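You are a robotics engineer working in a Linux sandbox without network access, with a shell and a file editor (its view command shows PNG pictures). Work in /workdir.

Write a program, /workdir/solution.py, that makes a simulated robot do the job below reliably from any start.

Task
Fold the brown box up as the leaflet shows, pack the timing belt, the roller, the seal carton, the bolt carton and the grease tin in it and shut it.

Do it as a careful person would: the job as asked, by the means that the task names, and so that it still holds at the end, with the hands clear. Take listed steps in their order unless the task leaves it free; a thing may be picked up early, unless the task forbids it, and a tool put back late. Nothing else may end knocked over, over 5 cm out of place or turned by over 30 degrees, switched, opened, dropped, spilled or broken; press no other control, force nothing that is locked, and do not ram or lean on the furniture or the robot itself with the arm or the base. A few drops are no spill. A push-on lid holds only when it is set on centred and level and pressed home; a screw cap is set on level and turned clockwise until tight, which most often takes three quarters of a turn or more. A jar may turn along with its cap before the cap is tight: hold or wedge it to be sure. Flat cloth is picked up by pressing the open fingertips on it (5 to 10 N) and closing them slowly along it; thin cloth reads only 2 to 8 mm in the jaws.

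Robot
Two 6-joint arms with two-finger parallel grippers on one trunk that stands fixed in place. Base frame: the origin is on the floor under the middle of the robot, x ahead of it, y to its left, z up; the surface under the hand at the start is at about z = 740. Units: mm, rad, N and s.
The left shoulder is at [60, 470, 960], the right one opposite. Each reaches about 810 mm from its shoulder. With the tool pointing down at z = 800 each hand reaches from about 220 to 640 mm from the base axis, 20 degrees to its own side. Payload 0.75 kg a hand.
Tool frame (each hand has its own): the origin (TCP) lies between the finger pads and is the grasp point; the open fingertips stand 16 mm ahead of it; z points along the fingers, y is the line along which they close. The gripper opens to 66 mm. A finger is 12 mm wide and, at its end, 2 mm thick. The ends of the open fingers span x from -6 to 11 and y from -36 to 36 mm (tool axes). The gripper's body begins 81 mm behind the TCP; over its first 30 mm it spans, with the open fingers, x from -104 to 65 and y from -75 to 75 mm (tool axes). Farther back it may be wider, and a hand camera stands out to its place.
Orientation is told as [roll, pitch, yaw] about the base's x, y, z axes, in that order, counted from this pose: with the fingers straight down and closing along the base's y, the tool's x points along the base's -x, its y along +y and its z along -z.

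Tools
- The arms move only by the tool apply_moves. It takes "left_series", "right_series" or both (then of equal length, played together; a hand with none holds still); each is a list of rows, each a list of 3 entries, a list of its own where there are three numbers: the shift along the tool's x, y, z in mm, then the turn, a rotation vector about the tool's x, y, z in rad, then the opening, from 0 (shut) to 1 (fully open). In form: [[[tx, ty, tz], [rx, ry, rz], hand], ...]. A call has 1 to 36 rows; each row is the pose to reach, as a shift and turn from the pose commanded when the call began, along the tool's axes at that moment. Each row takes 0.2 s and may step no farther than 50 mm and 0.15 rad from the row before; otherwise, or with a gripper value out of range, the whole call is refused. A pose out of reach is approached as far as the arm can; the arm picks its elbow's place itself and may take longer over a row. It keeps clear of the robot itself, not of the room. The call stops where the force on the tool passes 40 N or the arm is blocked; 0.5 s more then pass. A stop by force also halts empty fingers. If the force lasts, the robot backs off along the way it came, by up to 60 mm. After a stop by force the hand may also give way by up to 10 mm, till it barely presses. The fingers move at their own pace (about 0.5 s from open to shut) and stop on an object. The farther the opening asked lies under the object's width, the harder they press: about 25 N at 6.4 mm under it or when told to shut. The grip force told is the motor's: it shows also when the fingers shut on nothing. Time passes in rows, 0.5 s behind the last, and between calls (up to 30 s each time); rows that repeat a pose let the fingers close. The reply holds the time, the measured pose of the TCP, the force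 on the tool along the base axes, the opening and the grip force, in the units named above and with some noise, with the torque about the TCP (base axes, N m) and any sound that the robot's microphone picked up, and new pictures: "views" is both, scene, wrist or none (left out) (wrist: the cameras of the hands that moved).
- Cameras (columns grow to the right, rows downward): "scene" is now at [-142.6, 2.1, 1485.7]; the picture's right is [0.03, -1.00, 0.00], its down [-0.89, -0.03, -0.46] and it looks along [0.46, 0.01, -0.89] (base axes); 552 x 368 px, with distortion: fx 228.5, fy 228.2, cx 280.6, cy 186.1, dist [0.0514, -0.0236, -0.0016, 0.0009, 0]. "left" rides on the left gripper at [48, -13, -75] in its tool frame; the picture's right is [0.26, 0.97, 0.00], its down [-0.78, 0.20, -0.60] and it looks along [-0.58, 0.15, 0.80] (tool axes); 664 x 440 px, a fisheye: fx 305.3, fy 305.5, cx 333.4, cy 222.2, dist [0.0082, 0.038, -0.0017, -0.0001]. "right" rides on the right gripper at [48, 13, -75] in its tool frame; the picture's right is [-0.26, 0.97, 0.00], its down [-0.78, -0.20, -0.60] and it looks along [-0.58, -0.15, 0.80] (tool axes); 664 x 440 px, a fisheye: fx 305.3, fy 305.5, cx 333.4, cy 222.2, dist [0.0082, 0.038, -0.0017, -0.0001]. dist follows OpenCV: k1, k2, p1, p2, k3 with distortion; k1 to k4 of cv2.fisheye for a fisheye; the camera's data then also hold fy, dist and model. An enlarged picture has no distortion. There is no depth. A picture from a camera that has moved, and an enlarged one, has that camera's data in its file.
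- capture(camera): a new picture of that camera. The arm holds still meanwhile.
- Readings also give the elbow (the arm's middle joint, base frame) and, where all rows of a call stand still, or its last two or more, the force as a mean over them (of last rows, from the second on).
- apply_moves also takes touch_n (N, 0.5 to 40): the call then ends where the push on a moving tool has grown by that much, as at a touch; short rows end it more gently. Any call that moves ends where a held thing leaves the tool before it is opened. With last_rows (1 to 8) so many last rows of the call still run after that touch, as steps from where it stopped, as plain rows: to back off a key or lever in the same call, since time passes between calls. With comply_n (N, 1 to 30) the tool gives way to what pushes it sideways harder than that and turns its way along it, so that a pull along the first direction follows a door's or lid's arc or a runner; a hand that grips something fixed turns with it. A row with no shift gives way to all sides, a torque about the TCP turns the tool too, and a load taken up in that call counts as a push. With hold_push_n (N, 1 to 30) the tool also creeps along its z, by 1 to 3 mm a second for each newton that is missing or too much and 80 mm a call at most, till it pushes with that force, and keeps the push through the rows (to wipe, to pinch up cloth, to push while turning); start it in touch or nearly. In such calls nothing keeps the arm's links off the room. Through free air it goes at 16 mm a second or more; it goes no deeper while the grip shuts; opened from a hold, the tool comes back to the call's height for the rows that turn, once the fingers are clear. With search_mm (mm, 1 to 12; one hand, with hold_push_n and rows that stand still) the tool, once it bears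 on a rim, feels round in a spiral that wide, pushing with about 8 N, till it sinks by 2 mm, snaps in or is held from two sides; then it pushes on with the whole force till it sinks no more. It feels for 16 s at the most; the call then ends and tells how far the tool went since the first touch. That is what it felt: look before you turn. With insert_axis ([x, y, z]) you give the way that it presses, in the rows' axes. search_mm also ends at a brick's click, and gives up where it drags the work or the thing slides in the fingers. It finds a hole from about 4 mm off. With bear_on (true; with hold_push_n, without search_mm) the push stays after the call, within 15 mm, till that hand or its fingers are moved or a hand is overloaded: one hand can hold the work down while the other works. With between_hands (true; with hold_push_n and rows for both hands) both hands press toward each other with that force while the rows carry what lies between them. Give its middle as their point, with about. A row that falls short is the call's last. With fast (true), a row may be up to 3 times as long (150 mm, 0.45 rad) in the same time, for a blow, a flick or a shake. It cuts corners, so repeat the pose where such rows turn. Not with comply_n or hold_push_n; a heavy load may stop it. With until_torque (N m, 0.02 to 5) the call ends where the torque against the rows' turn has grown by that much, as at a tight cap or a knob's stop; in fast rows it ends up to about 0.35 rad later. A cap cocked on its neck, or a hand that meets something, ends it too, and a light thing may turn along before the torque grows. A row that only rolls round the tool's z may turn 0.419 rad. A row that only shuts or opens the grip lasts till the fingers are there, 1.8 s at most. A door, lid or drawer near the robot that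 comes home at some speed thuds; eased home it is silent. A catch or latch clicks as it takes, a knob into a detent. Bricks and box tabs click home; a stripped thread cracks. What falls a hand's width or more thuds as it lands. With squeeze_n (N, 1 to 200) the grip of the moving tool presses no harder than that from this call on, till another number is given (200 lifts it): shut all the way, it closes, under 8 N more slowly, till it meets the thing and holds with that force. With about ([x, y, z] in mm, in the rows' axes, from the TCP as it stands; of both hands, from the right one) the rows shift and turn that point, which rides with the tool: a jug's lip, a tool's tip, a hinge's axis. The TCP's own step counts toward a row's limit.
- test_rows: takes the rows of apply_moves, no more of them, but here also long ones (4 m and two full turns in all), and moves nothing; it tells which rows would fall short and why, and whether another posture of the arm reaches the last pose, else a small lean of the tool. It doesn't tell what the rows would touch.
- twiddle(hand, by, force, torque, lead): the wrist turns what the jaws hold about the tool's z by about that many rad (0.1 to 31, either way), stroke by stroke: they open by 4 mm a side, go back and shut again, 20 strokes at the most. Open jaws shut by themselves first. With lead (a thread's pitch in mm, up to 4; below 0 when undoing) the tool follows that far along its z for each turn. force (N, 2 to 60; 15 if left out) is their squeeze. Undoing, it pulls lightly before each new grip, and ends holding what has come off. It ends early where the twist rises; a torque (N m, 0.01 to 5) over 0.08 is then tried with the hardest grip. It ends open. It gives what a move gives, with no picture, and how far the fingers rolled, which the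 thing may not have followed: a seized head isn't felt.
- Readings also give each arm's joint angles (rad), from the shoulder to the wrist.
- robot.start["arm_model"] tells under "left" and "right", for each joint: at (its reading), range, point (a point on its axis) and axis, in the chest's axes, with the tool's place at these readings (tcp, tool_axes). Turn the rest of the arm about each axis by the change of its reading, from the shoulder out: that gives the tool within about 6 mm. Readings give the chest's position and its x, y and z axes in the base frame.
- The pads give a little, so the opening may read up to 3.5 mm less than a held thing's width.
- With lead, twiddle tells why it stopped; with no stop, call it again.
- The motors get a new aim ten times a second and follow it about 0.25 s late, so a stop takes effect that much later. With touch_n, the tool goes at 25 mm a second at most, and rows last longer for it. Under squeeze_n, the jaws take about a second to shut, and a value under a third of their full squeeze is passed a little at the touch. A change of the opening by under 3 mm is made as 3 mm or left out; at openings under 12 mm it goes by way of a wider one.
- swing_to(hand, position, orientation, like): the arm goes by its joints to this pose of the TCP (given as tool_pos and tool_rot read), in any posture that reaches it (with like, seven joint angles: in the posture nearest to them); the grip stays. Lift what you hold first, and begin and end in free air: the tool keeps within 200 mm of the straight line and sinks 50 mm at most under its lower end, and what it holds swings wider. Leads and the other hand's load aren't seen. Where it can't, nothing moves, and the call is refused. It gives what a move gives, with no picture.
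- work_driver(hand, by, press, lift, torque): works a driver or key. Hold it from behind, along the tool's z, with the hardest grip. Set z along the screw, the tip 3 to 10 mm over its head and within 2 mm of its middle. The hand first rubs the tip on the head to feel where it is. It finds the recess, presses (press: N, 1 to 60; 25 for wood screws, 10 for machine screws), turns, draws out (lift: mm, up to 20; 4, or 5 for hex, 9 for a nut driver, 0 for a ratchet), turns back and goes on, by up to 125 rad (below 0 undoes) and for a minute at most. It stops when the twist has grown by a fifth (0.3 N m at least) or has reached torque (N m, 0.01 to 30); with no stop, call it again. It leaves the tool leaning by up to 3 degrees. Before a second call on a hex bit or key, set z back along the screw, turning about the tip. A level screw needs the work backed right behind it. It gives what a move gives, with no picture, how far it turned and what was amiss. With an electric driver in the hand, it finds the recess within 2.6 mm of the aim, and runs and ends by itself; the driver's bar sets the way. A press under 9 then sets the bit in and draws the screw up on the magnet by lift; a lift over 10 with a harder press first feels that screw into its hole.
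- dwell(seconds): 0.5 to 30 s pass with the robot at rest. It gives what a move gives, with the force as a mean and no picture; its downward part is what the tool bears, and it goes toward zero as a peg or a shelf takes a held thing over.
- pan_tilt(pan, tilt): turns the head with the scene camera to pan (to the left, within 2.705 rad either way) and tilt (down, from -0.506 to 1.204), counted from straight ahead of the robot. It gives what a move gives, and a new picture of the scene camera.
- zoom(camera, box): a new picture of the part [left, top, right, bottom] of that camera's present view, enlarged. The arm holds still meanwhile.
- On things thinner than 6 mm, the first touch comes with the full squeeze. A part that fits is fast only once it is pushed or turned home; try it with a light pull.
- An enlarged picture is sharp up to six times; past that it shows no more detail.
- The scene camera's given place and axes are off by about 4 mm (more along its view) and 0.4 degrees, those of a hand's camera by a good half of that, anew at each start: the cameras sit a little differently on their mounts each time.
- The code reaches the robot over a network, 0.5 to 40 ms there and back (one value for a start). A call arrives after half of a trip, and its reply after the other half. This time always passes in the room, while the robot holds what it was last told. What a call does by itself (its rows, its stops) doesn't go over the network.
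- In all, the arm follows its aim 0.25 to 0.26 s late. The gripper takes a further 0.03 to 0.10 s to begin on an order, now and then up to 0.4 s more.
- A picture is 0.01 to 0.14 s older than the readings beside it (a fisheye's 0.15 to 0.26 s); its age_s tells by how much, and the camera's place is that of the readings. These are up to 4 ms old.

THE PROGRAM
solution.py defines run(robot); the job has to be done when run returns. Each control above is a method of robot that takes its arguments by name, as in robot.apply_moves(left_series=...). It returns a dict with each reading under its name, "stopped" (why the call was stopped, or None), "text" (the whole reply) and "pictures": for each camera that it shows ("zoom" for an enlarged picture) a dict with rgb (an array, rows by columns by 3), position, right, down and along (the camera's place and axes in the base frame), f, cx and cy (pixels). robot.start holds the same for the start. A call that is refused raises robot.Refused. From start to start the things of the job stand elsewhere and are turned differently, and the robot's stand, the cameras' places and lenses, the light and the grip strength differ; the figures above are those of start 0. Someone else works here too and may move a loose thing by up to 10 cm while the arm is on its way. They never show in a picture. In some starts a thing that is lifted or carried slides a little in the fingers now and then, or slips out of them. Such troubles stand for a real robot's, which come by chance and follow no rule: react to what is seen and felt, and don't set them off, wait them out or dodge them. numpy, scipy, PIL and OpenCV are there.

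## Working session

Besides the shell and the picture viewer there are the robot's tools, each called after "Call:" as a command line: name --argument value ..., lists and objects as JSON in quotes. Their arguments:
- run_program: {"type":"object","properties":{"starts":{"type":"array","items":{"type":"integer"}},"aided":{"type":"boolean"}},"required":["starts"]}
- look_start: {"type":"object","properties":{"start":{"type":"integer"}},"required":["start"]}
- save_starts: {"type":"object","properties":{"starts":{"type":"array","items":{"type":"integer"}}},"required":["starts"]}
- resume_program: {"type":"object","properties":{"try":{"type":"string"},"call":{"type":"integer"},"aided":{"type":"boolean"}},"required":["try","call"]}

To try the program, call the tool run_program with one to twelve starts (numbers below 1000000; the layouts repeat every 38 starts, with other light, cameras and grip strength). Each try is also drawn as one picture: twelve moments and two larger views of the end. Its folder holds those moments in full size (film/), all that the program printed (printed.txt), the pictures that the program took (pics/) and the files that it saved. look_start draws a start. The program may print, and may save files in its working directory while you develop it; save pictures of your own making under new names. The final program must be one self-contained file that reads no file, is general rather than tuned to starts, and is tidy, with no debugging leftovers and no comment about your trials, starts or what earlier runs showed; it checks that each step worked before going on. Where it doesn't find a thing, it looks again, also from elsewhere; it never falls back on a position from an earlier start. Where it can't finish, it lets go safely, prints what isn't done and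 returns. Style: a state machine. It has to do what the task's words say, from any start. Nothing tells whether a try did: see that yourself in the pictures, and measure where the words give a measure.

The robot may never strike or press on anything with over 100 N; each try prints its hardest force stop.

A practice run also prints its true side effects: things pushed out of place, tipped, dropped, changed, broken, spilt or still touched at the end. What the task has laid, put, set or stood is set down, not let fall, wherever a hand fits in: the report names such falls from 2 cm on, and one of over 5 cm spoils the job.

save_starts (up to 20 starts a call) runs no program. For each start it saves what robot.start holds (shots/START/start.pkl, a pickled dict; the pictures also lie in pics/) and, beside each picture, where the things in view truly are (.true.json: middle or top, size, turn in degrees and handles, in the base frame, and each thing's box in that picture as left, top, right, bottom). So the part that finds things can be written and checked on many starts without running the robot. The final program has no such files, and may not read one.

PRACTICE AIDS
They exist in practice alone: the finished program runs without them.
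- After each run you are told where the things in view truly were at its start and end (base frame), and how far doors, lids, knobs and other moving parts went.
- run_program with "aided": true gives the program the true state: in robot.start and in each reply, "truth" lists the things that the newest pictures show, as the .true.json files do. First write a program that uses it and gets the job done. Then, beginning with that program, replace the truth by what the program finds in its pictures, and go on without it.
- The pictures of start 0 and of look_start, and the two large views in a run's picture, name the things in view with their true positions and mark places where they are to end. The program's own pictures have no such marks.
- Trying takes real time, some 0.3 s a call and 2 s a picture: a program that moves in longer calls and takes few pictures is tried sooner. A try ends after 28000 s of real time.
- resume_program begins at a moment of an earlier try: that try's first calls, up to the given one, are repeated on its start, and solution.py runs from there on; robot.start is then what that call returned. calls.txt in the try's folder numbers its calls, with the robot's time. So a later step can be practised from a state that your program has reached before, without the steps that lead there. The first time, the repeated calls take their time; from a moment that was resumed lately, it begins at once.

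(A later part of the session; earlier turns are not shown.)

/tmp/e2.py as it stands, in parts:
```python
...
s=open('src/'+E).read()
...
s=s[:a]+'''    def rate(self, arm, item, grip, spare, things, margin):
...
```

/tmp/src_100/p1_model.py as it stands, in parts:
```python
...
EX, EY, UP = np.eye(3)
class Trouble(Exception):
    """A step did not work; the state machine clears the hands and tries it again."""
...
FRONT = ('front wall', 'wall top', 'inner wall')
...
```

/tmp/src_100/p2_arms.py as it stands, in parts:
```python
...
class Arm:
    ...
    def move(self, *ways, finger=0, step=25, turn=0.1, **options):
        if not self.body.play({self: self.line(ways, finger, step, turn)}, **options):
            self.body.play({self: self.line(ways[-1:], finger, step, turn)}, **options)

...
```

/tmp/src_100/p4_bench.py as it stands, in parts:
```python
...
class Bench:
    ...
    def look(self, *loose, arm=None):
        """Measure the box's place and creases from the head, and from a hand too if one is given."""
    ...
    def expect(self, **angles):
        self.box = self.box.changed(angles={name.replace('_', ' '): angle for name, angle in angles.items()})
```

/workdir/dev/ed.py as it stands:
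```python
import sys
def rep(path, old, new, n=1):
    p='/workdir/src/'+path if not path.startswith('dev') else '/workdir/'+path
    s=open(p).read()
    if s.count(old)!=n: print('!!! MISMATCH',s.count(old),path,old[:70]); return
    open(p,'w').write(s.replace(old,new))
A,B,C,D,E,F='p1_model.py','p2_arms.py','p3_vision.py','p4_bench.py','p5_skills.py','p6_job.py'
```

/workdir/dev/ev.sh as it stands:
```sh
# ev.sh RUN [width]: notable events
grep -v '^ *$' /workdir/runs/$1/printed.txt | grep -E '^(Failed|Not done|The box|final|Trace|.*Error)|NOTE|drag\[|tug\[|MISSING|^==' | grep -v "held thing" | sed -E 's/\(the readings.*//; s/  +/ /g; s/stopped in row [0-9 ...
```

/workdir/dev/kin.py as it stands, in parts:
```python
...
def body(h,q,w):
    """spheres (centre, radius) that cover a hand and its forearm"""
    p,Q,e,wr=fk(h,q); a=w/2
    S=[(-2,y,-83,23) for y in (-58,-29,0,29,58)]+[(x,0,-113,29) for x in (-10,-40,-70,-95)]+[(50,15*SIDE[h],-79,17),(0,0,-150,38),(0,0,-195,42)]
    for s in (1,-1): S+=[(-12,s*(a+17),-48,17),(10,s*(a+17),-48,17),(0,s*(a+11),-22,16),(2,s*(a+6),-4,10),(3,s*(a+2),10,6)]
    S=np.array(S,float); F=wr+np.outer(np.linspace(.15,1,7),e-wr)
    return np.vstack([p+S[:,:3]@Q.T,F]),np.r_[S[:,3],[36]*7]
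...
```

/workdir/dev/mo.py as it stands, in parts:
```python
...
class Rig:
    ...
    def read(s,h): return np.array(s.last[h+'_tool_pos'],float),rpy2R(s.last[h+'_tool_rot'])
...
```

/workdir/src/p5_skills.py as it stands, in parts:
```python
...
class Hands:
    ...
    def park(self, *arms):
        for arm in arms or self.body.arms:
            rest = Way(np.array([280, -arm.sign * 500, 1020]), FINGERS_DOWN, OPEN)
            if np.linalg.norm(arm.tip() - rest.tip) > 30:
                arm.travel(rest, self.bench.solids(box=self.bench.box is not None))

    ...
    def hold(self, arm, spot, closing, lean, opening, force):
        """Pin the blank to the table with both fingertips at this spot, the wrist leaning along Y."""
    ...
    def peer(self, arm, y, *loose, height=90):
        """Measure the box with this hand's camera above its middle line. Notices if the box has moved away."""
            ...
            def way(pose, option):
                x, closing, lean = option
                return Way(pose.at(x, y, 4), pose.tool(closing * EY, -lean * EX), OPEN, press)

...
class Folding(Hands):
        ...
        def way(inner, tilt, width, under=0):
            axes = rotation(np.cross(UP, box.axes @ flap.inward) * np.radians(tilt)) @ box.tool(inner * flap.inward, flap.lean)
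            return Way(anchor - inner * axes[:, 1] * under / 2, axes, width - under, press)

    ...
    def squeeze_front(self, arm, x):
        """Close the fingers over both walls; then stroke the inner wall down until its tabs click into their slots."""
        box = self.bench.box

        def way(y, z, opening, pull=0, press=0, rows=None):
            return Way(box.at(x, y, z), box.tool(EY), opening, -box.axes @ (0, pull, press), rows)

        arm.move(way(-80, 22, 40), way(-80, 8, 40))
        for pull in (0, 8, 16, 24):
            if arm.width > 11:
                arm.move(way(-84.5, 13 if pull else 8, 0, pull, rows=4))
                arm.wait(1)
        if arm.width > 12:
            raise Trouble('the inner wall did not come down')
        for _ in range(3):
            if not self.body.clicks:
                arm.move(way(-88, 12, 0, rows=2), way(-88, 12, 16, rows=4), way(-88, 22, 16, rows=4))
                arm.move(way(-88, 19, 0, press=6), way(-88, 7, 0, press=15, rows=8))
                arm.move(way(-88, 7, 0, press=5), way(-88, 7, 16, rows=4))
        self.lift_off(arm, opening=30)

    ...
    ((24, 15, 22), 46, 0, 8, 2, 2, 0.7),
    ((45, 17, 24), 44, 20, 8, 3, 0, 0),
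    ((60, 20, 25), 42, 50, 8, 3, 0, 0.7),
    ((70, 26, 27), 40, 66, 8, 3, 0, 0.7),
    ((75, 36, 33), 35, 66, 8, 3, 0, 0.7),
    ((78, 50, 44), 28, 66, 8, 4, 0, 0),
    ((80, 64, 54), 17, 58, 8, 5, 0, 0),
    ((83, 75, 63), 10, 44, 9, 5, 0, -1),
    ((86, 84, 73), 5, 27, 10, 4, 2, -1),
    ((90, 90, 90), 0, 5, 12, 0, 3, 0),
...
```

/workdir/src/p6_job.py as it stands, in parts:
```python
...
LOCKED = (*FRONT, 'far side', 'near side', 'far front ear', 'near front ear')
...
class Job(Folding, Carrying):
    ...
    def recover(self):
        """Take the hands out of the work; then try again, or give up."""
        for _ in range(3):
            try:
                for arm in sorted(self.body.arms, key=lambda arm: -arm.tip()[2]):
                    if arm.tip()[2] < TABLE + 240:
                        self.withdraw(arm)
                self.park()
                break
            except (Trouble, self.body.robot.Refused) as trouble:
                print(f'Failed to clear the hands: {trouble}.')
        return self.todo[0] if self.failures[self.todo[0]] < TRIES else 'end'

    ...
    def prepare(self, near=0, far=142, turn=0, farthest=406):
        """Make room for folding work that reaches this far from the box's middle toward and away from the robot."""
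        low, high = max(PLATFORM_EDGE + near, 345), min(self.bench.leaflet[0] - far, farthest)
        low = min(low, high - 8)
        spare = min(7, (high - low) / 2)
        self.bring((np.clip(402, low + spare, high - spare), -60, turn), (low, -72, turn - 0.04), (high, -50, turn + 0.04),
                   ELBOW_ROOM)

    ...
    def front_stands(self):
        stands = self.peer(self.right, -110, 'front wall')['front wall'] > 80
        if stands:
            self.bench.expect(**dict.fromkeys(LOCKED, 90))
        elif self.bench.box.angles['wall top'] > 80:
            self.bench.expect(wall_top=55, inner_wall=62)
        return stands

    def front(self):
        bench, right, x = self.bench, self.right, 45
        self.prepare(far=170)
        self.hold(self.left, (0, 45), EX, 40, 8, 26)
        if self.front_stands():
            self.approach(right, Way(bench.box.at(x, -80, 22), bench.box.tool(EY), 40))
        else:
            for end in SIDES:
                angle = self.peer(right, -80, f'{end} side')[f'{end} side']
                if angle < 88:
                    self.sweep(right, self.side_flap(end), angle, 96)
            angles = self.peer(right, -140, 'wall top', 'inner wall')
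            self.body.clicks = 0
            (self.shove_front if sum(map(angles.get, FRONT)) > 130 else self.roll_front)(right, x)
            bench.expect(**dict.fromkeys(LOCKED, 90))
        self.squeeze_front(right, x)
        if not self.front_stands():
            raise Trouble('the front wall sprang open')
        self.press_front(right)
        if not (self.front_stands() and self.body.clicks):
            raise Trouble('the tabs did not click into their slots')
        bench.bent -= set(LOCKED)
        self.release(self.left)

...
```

```bash
cd /workdir && awk '$1>=524 && $1<=564' runs/104_start3/moves.txt | grep pinch | sed -E 's/\. / /g; s/\.\]/]/g; s/ +/ /g; s/ (fs|ns|ffe|nfe|fw|wt|iw|fbe|nbe|fwg)=[0-9]+//g; s/\| r  at [^|#]*//' | cut -c1-170; sed -n 74,86p runs/104_start3/printed.txt | cut -c1-230; sh dev/ev.sh 104_start6 200 | sed -n '/raise the near wing/,/raise the flap/p'; sh dev/ev.sh 104_start14 200 | sed -n '/raise the far wing/,/raise the flap/p'
```

```text
524 travel:508 approach:1112 pinch:1240 | l* at [286 213 57] err [ 2.1 -1.3 3.2] push [0 0 0] F [ 2 -3 -2] w 58.0/58 g 0 | r at [402 105 7] err [-0.4 1.1 0.7] push [ 0 0 
525 approach:1114 pinch:1240 raise_flap:1317 | l* at [286 213 13] err [ 1.8 -1.5 2.6] push [0 0 0] F [ 0 -0 1] w 58.0/58 g 0 | r at [402 105 7] err [-0.4 1.1 0.7] push [ 
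526 pinch:1242 raise_flap:1317 wing:1938 | l* at [286 213 4] err [-2.4 3 -3.9] push [ 0 0 -10] F [-0 -1 2] w 58.0/58 g 0 | r at [402 105 7] err [-0.4 1.1 0.7] push [ 0 0 
527 pinch:1242 raise_flap:1317 wing:1938 | l* at [286 213 5] err [-1.5 2.6 -0.8] push [ 0 0 -10] F [-6 7 14] w 57.0/58 g 0 | r at [402 105 7] err [-0.2 1.1 0.6] push [ 0 
528 pinch:1247 raise_flap:1317 wing:1938 | l* at [290 213 2] err [-3.1 1.3 -0.5] push [ 0 0 -10] F [-4 2 5] w 51.8/51 g 3 | r at [402 105 7] err [-0.2 1.1 0.6] push [ 0 0
529 pinch:1249 raise_flap:1317 wing:1938 | l* at [292 213 2] err [-6.4 1.3 -1.1] push [ 10 0 -20] F [-18 3 19] w 49.1/41 g 14 | r at [402 105 7] err [-0.1 1.2 0.5] push [
530 pinch:1257 raise_flap:1317 wing:1938 | l* at [299 213 19] err [-3.2 2.3 -1.2] push [ 10 0 -20] F [-15 6 18] w 39.2/37 g 10 | r at [402 105 7] err [1.2 0.7 0.8] push [
531 pinch:1259 raise_flap:1317 wing:1938 | l* at [291 213 26] err [ 0.2 0.8 -0.8] push [ 0 0 -12] F [0 2 6] w 64.3/66 g 0 | r at [402 105 7] err [1.3 0.6 0.8] push [ 0 0 
532 pinch:1261 raise_flap:1317 wing:1938 | l* at [284 213 66] err [ 1.7 -2.4 2 ] push [0 0 0] F [ 1 0 -3] w 66.0/66 g 0 | r at [402 105 7] err [1.2 0.7 0.9] push [ 0 0 -1
536 travel:508 approach:1112 pinch:1240 | l* at [289 213 57] err [ 2.6 -1.7 3.1] push [0 0 0] F [ 3 -3 -3] w 58.0/58 g 0 | r at [402 105 7] err [1.2 0.7 1 ] push [ 0 0 -1
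537 approach:1114 pinch:1240 raise_flap:1317 | l* at [289 213 13] err [ 1.8 -2.7 2.6] push [0 0 0] F [ 0 -0 1] w 58.0/58 g 0 | r at [402 105 7] err [1.2 0.7 1 ] push [ 0 
538 pinch:1242 raise_flap:1317 wing:1938 | l* at [289 213 4] err [-2.4 2.5 -3.8] push [ 0 0 -10] F [-0 1 1] w 58.0/58 g 0 | r at [402 105 7] err [1.2 0.7 1 ] push [ 0 0 -
539 pinch:1242 raise_flap:1317 wing:1938 | l* at [288 213 5] err [-2.1 2.4 -0.9] push [ 0 0 -10] F [-4 5 12] w 57.1/58 g 0 | r at [402 105 7] err [1.3 0.7 0.9] push [ 0 0
540 pinch:1247 raise_flap:1317 wing:1938 | l* at [294 213 2] err [-7.6 0.8 0.2] push [ 0 0 -10] F [-10 6 20] w 48.5/47 g 4 | r at [402 105 7] err [1.4 0.7 0.9] push [ 0 0
541 pinch:1249 raise_flap:1317 wing:1938 | l* at [296 213 2] err [-8.9 1 -0 ] push [ 12 0 -20] F [-3 2 9] w 50.0/37 g 0 # nw=20
556 travel:508 approach:1112 pinch:1240 | l* at [287 214 57] err [-2.2 -0.6 1.3] push [0 0 0] F [ 2 -2 -2] w 58.0/58 g 0 | r at [403 106 7] err [-1.8 0.8 0.7] push [ 0 0 
557 approach:1114 pinch:1240 raise_flap:1317 | l* at [287 214 13] err [-2.9 0.8 -0.5] push [0 0 0] F [1 0 0] w 58.0/58 g 0 | r at [403 106 7] err [-1.8 0.8 0.7] push [ 0 
558 pinch:1242 raise_flap:1317 wing:1938 | l* at [287 214 4] err [-6.1 4.6 -4.4] push [ 0 0 -10] F [-0 1 9] w 57.8/58 g 0 | r at [403 106 7] err [-1.7 0.8 0.7] push [ 0 0
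559 pinch:1242 raise_flap:1317 wing:1938 | l* at [287 214 5] err [-5.3 4.3 -1.1] push [ 0 0 -10] F [-7 9 20] w 56.6/58 g 0 | r at [403 106 7] err [-1.6 0.8 0.6] push [ 0 
560 pinch:1247 raise_flap:1317 wing:1938 | l* at [292 214 2] err [-8.1 2.8 -1.3] push [ 0 0 -10] F [-8 7 15] w 47.4/47 g 2 | r at [403 106 7] err [-1.6 0.8 0.6] push [ 0 
561 pinch:1249 raise_flap:1317 wing:1938 | l* at [294 214 2] err [-9.8 3 -1.7] push [ 10 0 -20] F [-19 7 29] w 47.3/37 g 13 | r at [403 106 7] err [-1.3 0.8 0.5] push [ 0
562 pinch:1257 raise_flap:1317 wing:1938 | l* at [303 214 16] err [-7.9 3.8 0.1] push [ 10 0 -20] F [-16 5 23] w 33.8/29 g 12 | r at [403 106 7] err [-0.8 0.5 0.5] push [
563 pinch:1259 raise_flap:1317 wing:1938 | l* at [291 214 26] err [-5.5 2.7 -0.8] push [ 0 0 -12] F [-0 3 11] w 63.8/66 g 0 | r at [403 106 7] err [-0.9 0.6 0.6] push [ 0
564 pinch:1261 raise_flap:1317 wing:1938 | l* at [285 214 66] err [-2 -1.4 -0.8] push [0 0 0] F [ 0 -1 -3] w 66.0/66 g 0 | r at [403 106 7] err [-1.1 0.6 0.7] push [ 0 0 
== raise the near wing @call 502 t=929
  look46[505] s q=0.99 at [408.3 -47.    4.8] err [4.9 5.4 2.7] fbe=83/70
  drag[512] [399.5 -60.    0. ]
  look47[515] s q=0.99 at [404.6 -59.2   0.8] err [ 2.2  1.2 -0. ] fbe=83/70
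  look48[523] l q=0.99 at [405.6 -57.5   0.7] err [2.  4.1 0.4] fbe=82/70 nw=-1/1
  look49[535] l q=0.99 at [405.7 -58.1   0.3] err [1.9 3.7 0.1] fbe=82/70 nw=20/21
   NOTE[541] stopped in row 5 (left hand): the force on the tool passed its limit at 41 N pinch:1249 raise_flap:1317 wing:1938
Failed to raise the near wing: a move was stopped: stopped in row 5 (left hand): the force on the tool passed its limit at 41 N (the readings are from after the stop); the commanded pose is now the measured one.
== raise the near wing @call 546 t=1032
  look50[547] s q=0.99 at [404.5 -58.    0.5] err [1.7 3.8 0.1] fbe=82/70
  look51[555] l q=0.99 at [405.1 -57.3   0.5] err [1.7 3.9 0.4] fbe=82/70 nw=20/20
  look52[567] l q=0.99 at [405.3 -57.6   0.4] err [1.7 3.6 0.2] fbe=82/70 nw=32/32
  look53[585] l q=0.99 at [405.5 -57.1   0.4] err [1.9 3.9 0.2] fbe=82/70 nw=91/89
== raise the near wing @552 t=1033:
 drag[562] [399.5 -60. 0. ]
 NOTE[603] (left hand): the force on the tool passed its limit at 40 N pinch:1249 raise_flap:1317 wing:1938
Failed to raise the near wing: a move was stopped: (left hand): the force on the tool passed its limit at 40 N 
== raise the near wing @608 t=1156:
 NOTE[623] (left hand): the force on the tool passed its limit at 40 N pinch:1249 raise_flap:1317 wing:1938
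Failed to raise the near wing: a move was stopped: (left hand): the force on the tool passed its limit at 40 N 
== raise the near wing @628 t=1205:
 drag[637] [399.5 -60. 0. ]
 NOTE[654] (left hand): the force on the tool passed its limit at 40 N pinch:1249 raise_flap:1317 wing:1938
Failed to raise the near wing: a move was stopped: (left hand): the force on the tool passed its limit at 40 N 
== slide the box between the hands @745 t=1442:
 drag[755] [370. -15. 0.]
== shut the box @923 t=1761:
Failed to shut the box: the lid does not stay shut.
== shut the box @953 t=1820:
Failed to shut the box: the lid does not stay shut.
== shut the box @983 t=1879:
The box is folded, packed and shut.
final 
== raise the far wing @463 t=842:
 NOTE[480] (right hand): the force on the tool passed its limit at 40 N pinch:1257 raise_flap:1317 wing:1938
Failed to raise the far wing: a move was stopped: (right hand): the force on the tool passed its limit at 40 N 
== raise the near wing @528 t=964:
 drag[539] [399.5 -60. 0. ]
Failed to raise the near wing: the near wing does not stay up.
== raise the near wing @639 t=1180:
 drag[647] [399.5 -60. 0. ]
 drag[657] [399.5 -60. 0. ]
 drag[667] [399.5 -60. 0. ]
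 drag[677] [399.5 -60. 0. ]
== raise the flap @734 t=1383:
```

```bash
cd /workdir && sed -n '/== raise the far wing/,/== raise the flap/p' runs/104_start14/printed.txt | cut -c1-150; awk '$1>=545 && $1<=600' runs/104_start14/moves.txt | grep -E "pinch|drag" | grep -v travel | sed -E 's/\. / /g; s/\.\]/]/g; s/ +/ /g; s/ (fs|ns|ffe|nfe|fw|wt|iw|fbe|nbe|fwg)=[0-9]+//g; s/\| r at [^|#]*//' | cut -c1-170 | head -20
```

```text
== raise the far wing @call 463 t=842
  look40[465] s q=0.99 at [401.6 -62.1  -2.1] err [-1.8 -4.3 -1.1]
  look41[473] l q=0.99 at [402.2 -60.7  -2.2] err [-1.6 -4.5 -1.1] fwg=1/0
   NOTE[480] stopped in row 9 (right hand): the force on the tool passed its limit at 40 N pinch:1257 raise_flap:1317 wing:1938
Failed to raise the far wing: a move was stopped: stopped in row 9 (right hand): the force on the tool passed its limit at 40 N (the readings are from
== raise the far wing @call 485 t=894
  look42[486] s q=0.99 at [402.7 -58.8  -0.8] err [-1.1 -3.8 -0.7] fwg=3/11
  look43[494] l q=0.99 at [403.7 -56.5  -0.9] err [-0.9 -3.3 -0.5] fwg=13/11
  look44[506] l q=0.99 at [405.9 -55.    0.6] err [ 0.1 -3.2  0.2] fwg=25/24
  look45[525] l q=0.99 at [410.9 -50.9   2.8] err [ 1.5 -2.3  1.4] fwg=88/87
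== raise the near wing @call 528 t=964
  look46[531] s q=0.99 at [411.1 -50.5   2.8] err [ 1.7 -2.5  1.3]
  drag[539] [399.5 -60.    0. ]
  look47[542] s q=0.99 at [404.3 -59.5   0.4] err [-2.5 -6.5 -0.4]
  look48[550] l q=0.99 at [404.8 -59.    0.3] err [-1.4 -4.8 -0.8] nw=1/0
  look49[562] l q=0.99 at [404.9 -58.8   0.3] err [-1.7 -4.8 -0.7] nw=0/1
  look50[574] l q=1.00 at [404.9 -58.9   0. ] err [-1.5 -4.9 -1. ] nw=1/0
  look51[586] l q=0.99 at [404.1 -59.8  -1.1] err [-1.9 -5.2 -1.3] nw=0/0
  look52[598] l q=0.99 at [401.2 -61.1  -3.3] err [-3.4 -5.3 -2.2] nw=-0/0
  look53[610] l q=0.99 at [399.  -62.1  -5. ] err [-4.4 -5.5 -2.8] nw=0/0
  look54[622] l q=0.99 at [396.5 -63.3  -6.7] err [-5.3 -5.7 -3.3] nw=1/1
  look55[634] l q=0.99 at [394.7 -63.9  -8. ] err [-6.3 -5.5 -3.8] nw=2/2
Failed to raise the near wing: the near wing does not stay up.
== raise the near wing @call 639 t=1180
  look56[640] s q=0.99 at [392.6 -64.9  -7.9] err [-2.  -4.7 -0.7]
  drag[647] [399.5 -60.    0. ]
  look57[650] s q=0.99 at [399.3 -61.8  -4.4] err [-1.7 -4.  -1.1]
  drag[657] [399.5 -60.    0. ]
  look58[660] s q=0.99 at [400.4 -61.1  -3.5] err [-1.8 -3.7 -1. ]
  drag[667] [399.5 -60.    0. ]
  look59[670] s q=0.99 at [401.7 -60.5  -2.5] err [-1.9 -3.7 -0.8]
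  drag[677] [399.5 -60.    0. ]
  look60[680] s q=0.99 at [401.8 -60.2  -1.5] err [-2.2 -3.4 -0.7]
  look61[688] l q=0.99 at [402.9 -58.9  -1.5] err [-1.3 -4.5 -0.8] nw=3/2
  look62[700] l q=0.99 at [403.1 -59.1  -1.5] err [-1.3 -4.7 -0.9] nw=7/7
  look63[712] l q=0.99 at [402.5 -60.1  -2.5] err [-1.9 -4.7 -1.1] nw=25/24
  look64[731] l q=0.99 at [401.9 -60.6  -3. ] err [-2.3 -5.  -1.3] nw=92/90
== raise the flap @call 734 t=1383
552 approach:1114 pinch:1240 raise_flap:1317 | l* at [287 212 13] err [ 4.3 -5.4 1.8] push [0 0 0] F [ 0 -1 1] w 57.8/58 g 0 #
553 pinch:1242 raise_flap:1317 wing:1938 | l* at [287 212 4] err [ 1.7 -2.1 -1.2] push [ 0 0 -10] F [-0 3 17] w 57.8/58 g 0 #
554 pinch:1242 raise_flap:1317 wing:1938 | l* at [287 212 5] err [ 1.8 -2.4 -0.6] push [ 0 0 -10] F [-4 4 10] w 57.4/58 g 0 #
555 pinch:1247 raise_flap:1317 wing:1938 | l* at [291 212 3] err [ 1.2 -3.1 -0.5] push [ 0 0 -10] F [-1 -0 0] w 51.3/51 g 1 #
556 pinch:1249 raise_flap:1317 wing:1938 | l* at [293 212 3] err [-0.5 -3.3 -0.8] push [ 10 0 -20] F [-13 2 18] w 50.5/41 g 15 #
557 pinch:1257 raise_flap:1317 wing:1938 | l* at [301 212 19] err [ 5.6 -2.9 -1.5] push [ 10 0 -20] F [-9 0 15] w 37.6/37 g 0 #
558 pinch:1259 raise_flap:1317 wing:1938 | l* at [292 212 26] err [ 7 -3.1 0.1] push [ 0 0 -12] F [ 5 -2 5] w 65.4/66 g 0 #
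559 pinch:1261 raise_flap:1317 wing:1938 | l* at [286 212 66] err [ 3.7 -3.4 0.2] push [0 0 0] F [-0 1 -2] w 65.7/66 g 0 #
564 approach:1114 pinch:1240 raise_flap:1317 | l* at [288 213 13] err [ 4.4 -5.8 2.5] push [0 0 0] F [-0 -1 2] w 57.8/58 g 0 #
565 pinch:1242 raise_flap:1317 wing:1938 | l* at [288 213 4] err [ 1.7 -2.3 -1 ] push [ 0 0 -10] F [-1 -0 13] w 57.8/58 g 0 #
566 pinch:1242 raise_flap:1317 wing:1938 | l* at [287 213 5] err [ 1.5 -2.2 -0.7] push [ 0 0 -10] F [-3 3 8] w 57.8/58 g 0 #
567 pinch:1247 raise_flap:1317 wing:1938 | l* at [291 213 3] err [ 1 -3.3 -0.3] push [ 0 0 -10] F [-3 2 2] w 50.9/51 g 1 #
568 pinch:1249 raise_flap:1317 wing:1938 | l* at [293 213 3] err [-0.2 -2.5 -0.8] push [ 12 0 -20] F [-15 3 20] w 49.0/41 g 14 #
569 pinch:1257 raise_flap:1317 wing:1938 | l* at [301 213 19] err [11.1 -0.9 -2.6] push [ 12 0 -20] F [-7 -1 12] w 34.6/37 g 0 #
570 pinch:1259 raise_flap:1317 wing:1938 | l* at [292 213 26] err [ 9.9 -1.3 0 ] push [ 0 0 -12] F [ 7 -1 5] w 65.4/66 g 0 #
571 pinch:1261 raise_flap:1317 wing:1938 | l* at [286 213 66] err [ 2.8 -3.8 1.7] push [0 0 0] F [-1 -0 -3] w 65.7/66 g 0 #
576 approach:1114 pinch:1240 raise_flap:1317 | l* at [289 213 13] err [ 5.3 -4.9 2.5] push [0 0 0] F [ 1 -1 1] w 57.8/58 g 0 #
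577 pinch:1242 raise_flap:1317 wing:1938 | l* at [289 213 4] err [ 2.4 -1.3 -1.2] push [ 0 0 -10] F [ 0 2 15] w 57.8/58 g 0 #
578 pinch:1242 raise_flap:1317 wing:1938 | l* at [289 213 5] err [ 2.3 -1.6 -0.7] push [ 0 0 -10] F [-4 5 10] w 57.4/58 g 0 #
579 pinch:1247 raise_flap:1317 wing:1938 | l* at [292 213 3] err [ 1.1 -2.2 -0.1] push [ 0 0 -10] F [-1 1 1] w 51.3/51 g 0 #
```

```bash
cd /workdir && cat > dev/pinchstat.py <<'EOF'
import re,sys,glob
def nums(s): return [float(x) for x in re.findall(r'-?\d+\.?\d*',s)]
for d in sorted(sum([glob.glob('runs/'+p) for p in sys.argv[1:]],[])):
    try: L=open(d+'/moves.txt').read().split('\n')
    except: continue
    P=[l for l in L if re.match(r'\d+ pinch:\d+',l)]
    looks=[(int(m.group(1)),m.group(2)) for m in re.finditer(r'look\d+\[(\d+)\] [lr] .*?err \[.*?\](.*)',open(d+'/printed.txt').read())]
    groups=[];last=-9
    for l in P:
        n=int(l.split()[0])
        if n-last>2: groups.append([])
        groups[-1].append(l);last=n
    for g in groups:
        def part(l):
            m=re.search(r'([lr])\* at \[(.*?)\] err \[(.*?)\] push \[(.*?)\] F \[(.*?)\] w ([\d.]+)/(\d+) g (\d+)',l)
            return m.group(1),nums(m.group(2)),nums(m.group(3)),nums(m.group(4)),nums(m.group(5)),float(m.group(6)),float(m.group(8))
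        try: ps=[part(l) for l in g]
        except Exception as e: continue
        n=int(g[0].split()[0]); what=re.search(r'(wing|side|flap|inner_wall):\d+ ?\|?',g[0].replace('raise_flap',''))
        before=[x for x in looks if x[0]<n][-1:]; after=[x for x in looks if x[0]>n][:1]
        keep=lambda s:' '.join(w for w in s.split() if re.match('(nw|fwg|fs|ns|flap|wt|iw)=',w))
        if len(ps)<5: print(d[5:],n,'short');continue
        print(d[5:],n,what and what.group(1),ps[0][0],'x%d'%ps[0][1][0],'z',ps[0][2][2],ps[1][2][2],'Fz',ps[0][4][2],ps[1][4][2],ps[2][4][2],'| sq err',ps[3][2],'F',[int(f) for f in ps[3][4]],'w',ps[3][5],'| end w',ps[4][5],'g',int(ps[4][6]),'|',keep(before[0][1]) if before else '','->',keep(after[0][1]) if after else '')
EOF
python3 dev/pinchstat.py '100_start*' '104_start*' | grep " wing l x[23]" | cut -c1-200
```

```text
100_start0 582 wing l x289 z -1.4 -0.9 Fz 14.0 11.0 6.0 | sq err [-1.6, 4.7, -1.4] F [-13, 3, 19] w 45.5 | end w 37.4 g 0 | nw=0/1 -> nw=3/3
100_start0 594 wing l x290 z -1.3 -1.1 Fz 18.0 9.0 1.0 | sq err [-0.4, 4.3, -1.4] F [-13, 2, 18] w 49.3 | end w 37.4 g 3 | nw=3/3 -> nw=20/21
100_start0 606 wing l x293 z -1.6 -1.1 Fz 15.0 11.0 7.0 | sq err [-1.6, 2.3, -1.3] F [-15, 1, 20] w 42.6 | end w 33.3 g 8 | nw=20/21 -> nw=40/41
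100_start19 629 wing l x284 z -1.0 -1.2 Fz 14.0 11.0 1.0 | sq err [-0.7, 3.2, -1.6] F [-14, 4, 22] w 50.3 | end w 38.2 g 8 | nw=1/0 -> nw=23/25
100_start19 641 wing l x288 z -1.1 -1.1 Fz 17.0 10.0 9.0 | sq err [-2.1, 2.2, -1.5] F [-16, 4, 22] w 43.3 | end w 26.9 g 1 | nw=23/25 -> nw=50/51
100_start5 823 wing l x286 z -0.1 0.3 Fz 14.0 12.0 2.0 | sq err [-2.9, 1.3, 0.1] F [-12, 4, 22] w 46.5 | end w 36.7 g 9 | nw=5/1 -> nw=25/21
104_start12 540 wing l x289 z -4.1 -0.7 Fz 3.0 12.0 3.0 | sq err [-3.7, 1.8, -1.0] F [-16, 2, 18] w 50.4 | end w 34.6 g 0 | nw=-0/0 -> nw=13/12
104_start12 552 wing l x291 z -3.9 -0.9 Fz 1.0 12.0 7.0 | sq err [-7.6, 2.2, -1.5] F [-22, 6, 25] w 49.9 | end w 35.9 g 12 | nw=13/12 -> nw=29/28
104_start14 553 wing l x287 z -1.2 -0.6 Fz 17.0 10.0 0.0 | sq err [-0.5, -3.3, -0.8] F [-13, 2, 18] w 50.5 | end w 37.6 g 0 | nw=1/0 -> nw=0/1
104_start14 565 wing l x288 z -1.0 -0.7 Fz 13.0 8.0 2.0 | sq err [-0.2, -2.5, -0.8] F [-15, 3, 20] w 49.0 | end w 34.6 g 0 | nw=0/1 -> nw=1/0
104_start14 577 wing l x289 z -1.2 -0.7 Fz 15.0 10.0 1.0 | sq err [1.2, -1.4, -0.8] F [-15, 4, 18] w 47.5 | end w 35.7 g 0 | nw=1/0 -> nw=0/0
104_start14 589 wing l x294 z -1.0 -0.4 Fz 18.0 10.0 3.0 | sq err [2.7, -1.3, -0.9] F [-15, 2, 16] w 46.0 | end w 35.7 g 0 | nw=0/0 -> nw=-0/0
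104_start14 601 wing l x301 z -1.1 -0.4 Fz 12.0 10.0 3.0 | sq err [1.7, -1.2, -0.6] F [-16, 4, 16] w 47.1 | end w 36.1 g 0 | nw=-0/0 -> nw=0/0
104_start14 613 wing l x307 z -1.0 -0.4 Fz 13.0 12.0 4.0 | sq err [2.2, -1.0, -0.7] F [-16, 2, 14] w 46.4 | end w 38.4 g 0 | nw=0/0 -> nw=1/1
104_start14 625 wing l x313 z -1.1 -0.6 Fz 20.0 14.0 6.0 | sq err [2.1, -1.8, -0.8] F [-18, 4, 18] w 49.8 | end w 35.0 g 0 | nw=1/1 -> nw=2/2
104_start14 691 wing l x294 z -0.9 -0.7 Fz 12.0 12.0 6.0 | sq err [-0.8, -2.7, -0.8] F [-14, 3, 21] w 50.2 | end w 36.9 g 0 | nw=3/2 -> nw=7/7
104_start14 703 wing l x294 z -1.2 -0.5 Fz 9.0 12.0 3.0 | sq err [-0.5, -3.8, -0.9] F [-16, 2, 20] w 49.8 | end w 37.2 g 11 | nw=7/7 -> nw=25/24
104_start18 729 wing l x277 z -1.4 -1.8 Fz 18.0 11.0 2.0 | sq err [-1.3, 3.2, -2.2] F [-10, 2, 14] w 50.0 | end w 41.8 g 10 | nw=5/1 -> nw=27/24
104_start2 502 wing l x285 z -2.5 -0.9 Fz 1.0 6.0 0.0 | sq err [-2.3, 2.0, -1.0] F [-13, 4, 19] w 46.2 | end w 38.4 g 5 | nw=0/0 -> nw=22/22
104_start2 514 wing l x287 z -3.0 -1.0 Fz 2.0 12.0 10.0 | sq err [-3.7, 0.6, -0.9] F [-14, 2, 15] w 39.3 | end w 29.4 g 6 | nw=22/22 -> nw=47/47
104_start3 526 wing l x286 z -3.9 -0.8 Fz 2.0 14.0 5.0 | sq err [-6.4, 1.3, -1.1] F [-18, 3, 19] w 49.1 | end w 39.2 g 10 | nw=-1/1 -> nw=20/21
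104_start3 558 wing l x287 z -4.4 -1.1 Fz 9.0 20.0 15.0 | sq err [-9.8, 3.0, -1.7] F [-19, 7, 29] w 47.3 | end w 33.8 g 12 | nw=20/20 -> nw=32/32
104_start6 576 wing l x284 z -3.8 -1.1 Fz 1.0 12.0 3.0 | sq err [-7.1, 1.5, -1.1] F [-17, 5, 20] w 46.4 | end w 36.0 g 0 | nw=-0/1 -> nw=5/5
104_start6 588 wing l x286 z -3.3 -1.3 Fz 1.0 10.0 11.0 | sq err [-7.5, 2.1, -1.0] F [-20, 6, 28] w 45.2 | end w 37.2 g 10 | nw=5/5 -> nw=23/23
104_start6 671 wing l x294 z -1.3 -1.3 Fz 21.0 14.0 14.0 | sq err [-2.1, 1.9, -1.5] F [-13, 3, 23] w 42.0 | end w 32.0 g 12 | nw=23/23 -> nw=34/34
```

```bash
cd /workdir && cat dev/build.sh; ls dev | tr '\n' ' '; sed -n 1,200p dev/debug.py 2>/dev/null | head -150; sed -n 1,45p src/p2_arms.py
```

```text
cd /workdir; for f in src/p*.py; do python3 -c "import sys; print(open(sys.argv[1]).read().rstrip()+'\n\n')" $f; done | python3 -c "import sys; print(sys.stdin.read().rstrip())" > solution.py
if [ "$1" != final ]; then cat dev/dbg.py >> solution.py; [ -n "$1" ] && echo "$1" >> solution.py; fi
python3 -c "import runpy; runpy.run_path('solution.py')"
a10.py a11.py a12.py a13.py a14.py a15.py a16.py a17.py a5.py a6.py a7.py a8.py a9.py b1.py b2.py b3.py b4.py base.py build.sh c1.py cal_obs.pkl cam.py dbg.py dry.py e1.py e10.py e11.py e12.py e13.py e14.py e15.py e16.py e17.py e18.py e19.py e2.py e20.py e21.py e22.py e23.py e24.py e25.py e26.py e27.py e28.py e29.py e3.py e30.py e31.py e32.py e33.py e34.py e35.py e36.py e37.py e38.py e39.py e4.py e40.py e41.py e5.py e6.py e7.py e8.py e9.py ed.py ev.sh fold.py g.sh h.py kin.py last.sh lib0.py lid.py log.sh mk.sh mo.py mont.py mv.sh mv2.sh mv3.sh o.png pack.py pinchstat.py poses.npy t1.py t2.py v1.py v2.py x1.py x2.py x3.py x4.py x5.py zm.py # -------------------------------------------------------------------------------------------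 the arms

UPPER_ARM, ELBOW_BEND, FOREARM, WRIST = np.hypot(59.55, 300), np.arctan2(59.55, 300), 300.0, 200.0
JOINT_LOW = np.array([-3.03, -1.79, 0.25, -3.0, 0.03, -3.0])
JOINT_HIGH = np.array([3.03, 1.2, 3.08, 3.0, 2.15, 3.0])
COMPLIANCE = np.array([15, 3.3, 3.8, 11, 4.5, 80]) * 1e-3     # rad per N m
LAG_UP = np.array([2, 6, 6, 2, 1, 3]) * 1e-3                  # how far a joint stays behind its aim, rising
LAG_DOWN = np.array([-2, -19, -6, -2, -6, -2]) * 1e-3         # and falling
FINGERS_DOWN = np.diag([-1.0, 1.0, -1.0])
OPEN = 66.0
PLATFORM_EDGE, PLATFORM_TOP = 185.0, 813.0
OWN_BODY = [block((-400, -700, 600), (PLATFORM_EDGE, 700, PLATFORM_TOP)),
            block((0, 410, 800), (120, 530, 1000)), block((0, -530, 800), (120, -410, 1000))]

HAND_SPHERES = np.array([(-2, y, -83, 21) for y in (-57, -29, 0, 29, 57)]
                        + [(x, 0, -113, 28) for x in (-10, -40, -68, -92)]
                        + [(50, 0, -80, 24), (0, 0, -150, 38), (0, 0, -195, 42)], float)
FINGER_SPHERES = np.array([(-14, 14, -48, 15), (10, 14, -48, 15), (0, 9, -24, 14), (2, 6, -5, 9), (3, 2, 10, 6)], float)

# A pose on a straight way: a fingertip's place, the tool's axes, the opening, the force to exert, the rows to take.
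Way = namedtuple('Way', 'tip axes opening push rows', defaults=(ZERO, None))
# One row: the true joint angles wanted, the lag and push allowed for, the opening, the joint angles to ask for.
Row = namedtuple('Row', 'joints lag push opening order')


def fingertip(opening, finger=0):
    """The tip of the finger on the tool's +y or -y side (1, -1), or the point between both (0)."""
    return np.array([3.4, finger * opening / 2, 16.0])


class Arm:
    """One soft arm, steered by its true pose: the joints' zero errors, friction and give are allowed for."""

    def __init__(self, body, name):
        self.body, self.name = body, name
        self.sign = 1.0 if name == 'right' else -1.0
        self.shoulder = np.array([60.0, -self.sign * 470, 960.0])
        self.offsets = np.zeros(6)
        self.load = np.zeros((0, 4))
        self.sent = self.reading()
        self.row = Row(self.joints(), (LAG_UP + LAG_DOWN) / 2, ZERO, self.width, None)

    # ---- kinematics

    def forward(self, q):
```

```bash
cd /workdir && cat dev/dbg.py; cat dev/x5.py | head -40
```

```text
# ======== debug add-on
import pickle as _pk, glob as _gl, time as _tm, sys as _sys
np.set_printoptions(precision=1, suppress=True, linewidth=200)
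_SEEN = {}; _N = [0]; _LOOKS = []; _JOB = []
STOP_AT = None
def _tn(n):
    n = n.replace('near', 'left').replace('far', 'right').replace('wing', 'lid wing')
    return 'brown box ' + ('lid flap' if n == 'flap' else n)
def _short(n): return ''.join(w[0] for w in n.split()) if n not in ('flap','far wing') else {'flap':'flap','far wing':'fwg'}[n]
class _R:
    def __init__(s, r): s.r = r; s.start = r.start; s.Refused = r.Refused; s.now = {}; s.clock = r.start['clock']; s.note(r.start)
    def note(s, rep):
        s.now = {t['name']: t for t in rep.get('truth', [])}; _SEEN.update(s.now); s.clock = rep.get('clock', s.clock)
    def __getattr__(s, k):
        def call(**kw):
            rep = getattr(s.r, k)(**kw); _N[0] += 1; s.note(rep)
            if k == 'apply_moves' and globals().get('FILM') and _N[0] >= FILM: s.note(s.r.zoom(camera='scene', box=[130, 90, 400, 290])); _N[0] += 1
            if k == 'apply_moves':
                for l in rep['text'].split('\n'):
                    if l.startswith(('stopped', 'heard')) or 'out of reach' in l: print(f'   NOTE[{_N[0]}]', l.replace('; the commanded pose is now the measured one','').replace(' (the readings are from after the stop)','')[:200], _where())
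            return rep
        return call
def _where():
    f = _sys._getframe(); out = []
    while f:
        if f.f_code.co_name not in ('_where','call','play','_play','move','run','attempt','_attempt','<module>','_run_code','_run_module_as_main','_w'): out.append(f'{f.f_code.co_name}:{f.f_lineno}')
        f = f.f_back
    return ' '.join(out[:3])
def _true_box(now):
    if 'brown box' not in now: return None
    c = now['brown box']; A = [(0, 0)]; P = [c['centre'][:2]]
    for n, p in (('left side', (-101.5, 0)), ('right side', (101.5, 0)), ('front wall', (0, -91.6)), ('back wall', (0, 91.6))):
        if 'brown box ' + n in now: A.append(p); P.append(now['brown box ' + n]['pivot'][:2])
    A = np.array(A, float); P = np.array(P, float); a = A - A.mean(0); p = P - P.mean(0); y0 = np.radians(c['yaw'])
    y = np.arctan2((a[:, 0] * p[:, 1] - a[:, 1] * p[:, 0]).sum() + 3000 * np.sin(y0), (a * p).sum() + 3000 * np.cos(y0))
    return np.r_[P.mean(0) - yaw(y)[:2, :2] @ A.mean(0), y]
def _angs(names=None):
    now = _JOB[0].body.robot.now
    return ' '.join(f"{_short(n)}={now[_tn(n)]['now']:.0f}" for n in (names or PANELS) if _tn(n) in now and 'now' in now[_tn(n)] and (names or abs(now[_tn(n)]['now']) > 1.5))
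_fit = fit_box; _LAST = {}
def fit_box(views, box, loose=(), bent=()):
    out = _fit(views, box, loose, bent); _LAST.update(views=views, box=box, loose=tuple(loose), bent=tuple(bent), q=out[1]); return out
_look = Bench.look; _vinit = View.__init__
def _vi(s, picture, *a):
    _vinit(s, picture, *a); s.rgb = picture['rgb']; s.gain = None
View.__init__ = _vi
def look(s, *loose, arm=None):
    before = s.box
    try: return _look(s, *loose, arm=arm)
    finally:
        r = s.body.robot; tb = _true_box(_SEEN); b = s.box; k = len(_LOOKS); _LOOKS.append(0)
        tr = {n: _SEEN[_tn(n)]['now'] for n in PANELS if 'now' in _SEEN.get(_tn(n), {})}
        show = [n for n in PANELS if n in loose or abs(b.angles[n] - tr.get(n, b.angles[n])) > 6]
        print(f'  look{k}[{_N[0]}] {arm.name[0] if arm else "s"} q={_LAST["q"]:.2f} at', b.place * (1, 1, 57.3), 'err', None if tb is None else (b.place - tb) * (1, 1, 57.3),
              *[f'{_short(n)}={b.angles[n]:.0f}/{tr.get(n, np.nan):.0f}' for n in show])
        V = [dict(name=v.name, rgb=cv2.imencode('.png', v.rgb)[1], place=v.place, axes=v.axes, focal=v.focal, centre=v.centre, lens=v.lens, free=cv2.imencode('.png', np.uint8(v.free))[1]) for v in _LAST['views']]
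        _pk.dump(dict(views=V, place=before.place, angles=before.angles, loose=loose, bent=_LAST['bent'], true=(tb, tr), got=(b.place, b.angles)), open(f'look{k:03d}.pkl', 'wb'))
Bench.look = look
_spot = Bench.spot
def spot(s, view, names=KINDS, *a):
    found = _spot(s, view, names, *a)
    if len(names) == 1:
        n = list(names)[0]; t = _SEEN.get(n)
        print(f'  spot {view.name[0]} {n}', *((s.items[n].foot, None if t is None else np.r_[s.items[n].foot[:2] - t['centre'][:2], (np.degrees(s.items[n].turn) - t['yaw'] + 45) % 90 - 45]) if found else ('MISSING', t and (t['centre'], t.get('tilt')))))
    return found
Bench.spot = spot
def _wrap(cls, name, show):
    f = getattr(cls, name)
    def _w(s, *a, **k):
        out = f(s, *a, **k); print(f'  {name}[{_N[0]}]', show(s, out, *a, **k)); return out
    setattr(cls, name, _w)
_wrap(Carrying, 'plan', lambda s, o, item, goals: (item.name, round(o[0], 2), o[1] and o[1].name, o[2] and tuple(o[2]), o[3] and o[3].foot))
for _n in ('steady', 'swing_lid', 'tuck_flap', 'lift_lid', 'roll_front', 'shove_front', 'squeeze_front', 'press_front'): _wrap(Folding, _n, lambda s, o, arm, *a, **k: f'w={arm.width:.1f} ' + _angs())
_wrap(Hands, 'drag', lambda s, o, goal: goal.place)
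_wrap(Carrying, 'tug', lambda s, o, item, b: item.foot)
_wrap(Bench, 'map_table', lambda s, o: (s.leaflet, [(b.centre + b.half * (1, 1, 1))[1].round() for b in s.furniture[-3:-2]], [(b.centre - b.half)[1].round() for b in s.furniture[-2:-1]], {k[:4]: v.foot[:2].round().tolist() for k, v in s.items.items()}, {k: np.r_[e[:3], np.degrees(e[6:])] for k, e in s.errors.items() if e.any()}))
_play0 = Body.play
def _play(s, plans, **o):
    want = {a: rows[-1] for a, rows in plans.items()}
    try: return _play0(s, plans, **o)
    finally:
        out = [f'{_N[0]} {_where()}']
        for a in s.arms:
            row = want.get(a, a.row); P, A = a.forward(row.joints)[:2]; w = P + A @ fingertip(0)
            if a in want or row.push.any(): out.append(f"| {a.name[0]}{'*' if a in want else ' '} at {(w - (0, 0, TABLE)).round()} err {(a.tip() - w).round(1)} push {row.push.round()} F {np.array(s.last[a.name + '_ft_force']).round()} w {a.width:.1f}/{row.opening:.0f} g {a.squeeze:.0f}")
        with open('moves.txt', 'a') as f: f.write(' '.join(out) + ' # ' + _angs() + '\n')
Body.play = _play
def _state(job):
    b = job.bench; plain = lambda v: {k: x for k, x in v.__dict__.items() if k not in ('view', 'body', 'kind')}
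    return dict(arms=[dict(offsets=a.offsets, sent=a.sent, row=tuple(a.row)) for a in job.body.arms], todo=list(job.todo), errors=b.errors, bent=set(b.bent), leaflet=b.leaflet,
                box=b.box and (b.box.place, b.box.angles), furniture=[tuple(x) for x in b.furniture], items=[(i.name, i.foot, i.turn) for i in b.items.values()],
                overview=b.overview and {k: v for k, v in plain(b.overview).items() if k not in ('colours', 'rgb')}, plan=b.floor_plan and plain(b.floor_plan), last={k: v for k, v in job.body.last.items() if k != 'pictures'}, n=_N[0], seen=dict(_SEEN))
def _restore(job, d):
    b = job.bench
    for a, x in zip(job.body.arms, d['arms']): a.offsets, a.sent, a.row = x['offsets'], x['sent'], Row(*x['row'])
    job.todo = [s for s in job.states if list(job.states).index(s) >= list(job.states).index(globals().get('FROM') or d['todo'][0])]
    b.errors, b.bent, b.leaflet = d['errors'], d['bent'], d['leaflet']; b.box = Box(*d['box'][0], d['box'][1]); b.furniture = [Solid(*x) for x in d['furniture']]
    b.items = {i[0]: Item(*i) for i in d['items']}; b.overview = View.__new__(View); b.overview.__dict__.update(d['overview']); b.floor_plan = Patch.__new__(Patch); b.floor_plan.__dict__.update(d['plan'])
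    job.body.last = d['last']; _N[0] = d['n']; _SEEN.update(d['seen'])
_attempt0 = Job.attempt
def _attempt(s, state):
    s.right.wait(0.2); L = s.body.last
    print(f'== {state} @call {_N[0]} t={L["clock"]:.0f}')
    _pk.dump(_state(s), open(f"st_{L['clock']:.1f}_{L['right_tool_pos'][0]:.0f}.pkl", 'wb'))
    if state == STOP_AT or sum(s.failures.values()) >= MAX_FAIL: return 'end'
    return _attempt0(s, state)
Job.attempt = _attempt
MAX_FAIL = 4
def run(robot):
    r = _R(robot); job = Job(r); _JOB.append(job)
    if r.clock > 1:
        fs = sorted(_gl.glob('/workdir/runs/*/st_*.pkl'), key=lambda f: (-abs(float(f.split('st_')[1].split('_')[0]) - r.clock), f)); _restore(job, _pk.load(open(fs[-1], 'rb'))); print('restored', fs[-1], r.clock)
    if globals().get('RESYNC'):
        for a in job.body.arms:
            P = np.array([280., -a.sign * 500, 1036]); job.body.last = r.swing_to(hand=a.name, position=P.tolist(), orientation=[0, 0, 0]); a.sent = P, FINGERS_DOWN
            a.row = a.row._replace(joints=a.joints(), push=ZERO)
    try: (globals().get('EXP') or Job.run)(job)
    finally: print('final', _angs()); print(' ' * 2500)
def EXP(job):
    b = job.bench
    job.park(); b.spot(b.look())
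    for goal in [(402,-60,0), (394,-60,0.06), (402,-60,0), (402,-60,0.06), (402,-60,0), (410,-60,0), (396,-60,0), (370,-15,0), (402,-60,0), (350,-60,0), (402,-60,0.09)]:
        g = Box(*goal, b.box.angles); before = b.box.place.copy()
        if any(intrudes(i, g, BLANK) for i in b.items.values()): print('skip', goal); continue
        try: job.drag(g)
        except Trouble as t: print('TROUBLE', t); job.recover()
        job.park(); b.look()
        print('RESULT from', before*(1,1,57.3), 'want', (goal-before)*(1,1,57.3), 'miss', (b.box.place-goal)*(1,1,57.3))
```

```bash
cd /workdir && cat > /tmp/e1.py <<'EOF'
exec(open('/workdir/dev/ed.py').read())
rep(E, """        if arm.width > 12:
            raise Trouble('the inner wall did not come down')
        for _ in range(3):
            if not self.body.clicks:
                arm.move(way(-88, 12, 0, rows=2), way(-88, 12, 16, rows=4), way(-88, 22, 16, rows=4))
                arm.move(way(-88, 19, 0, press=6), way(-88, 7, 0, press=15, rows=8))
""", """        if not 7 < arm.width < 12:
            raise Trouble('the inner wall did not come down')
        for squeeze in (21, 18, 24):
            if not self.body.clicks:
                arm.move(way(-88, 12, 0, rows=2), way(-88, 12, 16, rows=4), way(-88, 22, 16, rows=4))
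                arm.move(way(-88, 22, 0, rows=1), way(-88, 22, 0, rows=4), way(-88, 19, 0, press=6),
                         way(-88, 7, 0, press=15, rows=8), squeeze_n=squeeze)
""")
rep(E, """    ((45, 17, 24), 44, 20, 8, 3, 0, 0),
    ((60, 20, 25), 42, 50, 8, 3, 0, 0.7),
    ((70, 26, 27), 40, 66, 8, 3, 0, 0.7),
    ((75, 36, 33), 35, 66, 8, 3, 0, 0.7),
    ((78, 50, 44), 28, 66, 8, 4, 0, 0),
    ((80, 64, 54), 17, 58, 8, 5, 0, 0),
    ((83, 75, 63), 10, 44, 9, 5, 0, -1),
""", """    ((45, 17, 24), 44, 20, 12, 3, 0, 0),
    ((60, 20, 25), 42, 50, 14, 3, 0, 0.7),
    ((70, 26, 27), 40, 66, 14, 3, 0, 0.7),
    ((75, 36, 33), 35, 66, 14, 3, 0, 0.7),
    ((78, 50, 44), 28, 66, 13, 4, 0, 0),
    ((80, 64, 54), 17, 58, 11, 5, 0, 0),
    ((83, 75, 63), 10, 44, 10, 5, 0, -1),
""")
rep(F, """        stands = self.peer(self.right, -110, 'front wall')['front wall'] > 80
        if stands:
            self.bench.expect(**dict.fromkeys(LOCKED, 90))
        elif self.bench.box.angles['wall top'] > 80:
            self.bench.expect(wall_top=55, inner_wall=62)
        return stands
""", """        angles = self.peer(self.right, -120, *FRONT, height=110)
        stands = angles['front wall'] > 80 and sum(map(angles.get, FRONT)) > 200
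        if stands:
            self.bench.expect(**dict.fromkeys(LOCKED, 90))
        return stands
""")
rep(F, """        self.prepare(far=170)
        self.hold(self.left, (0, 45), EX, 40, 8, 26)
""", """        self.park()
        bench.look(*FRONT)
        self.prepare(far=170)
        self.hold(self.left, (0, 45), EX, 40, 8, 26)
""")
rep(F, """            angles = self.peer(right, -140, 'wall top', 'inner wall')
""", """            angles = self.peer(right, -150, *FRONT, height=110)
""")
EOF
python3 /tmp/e1.py; sh dev/build.sh "STOP_AT='raise the far wing'; MAX_FAIL=3"
```

```text
(no output)
```

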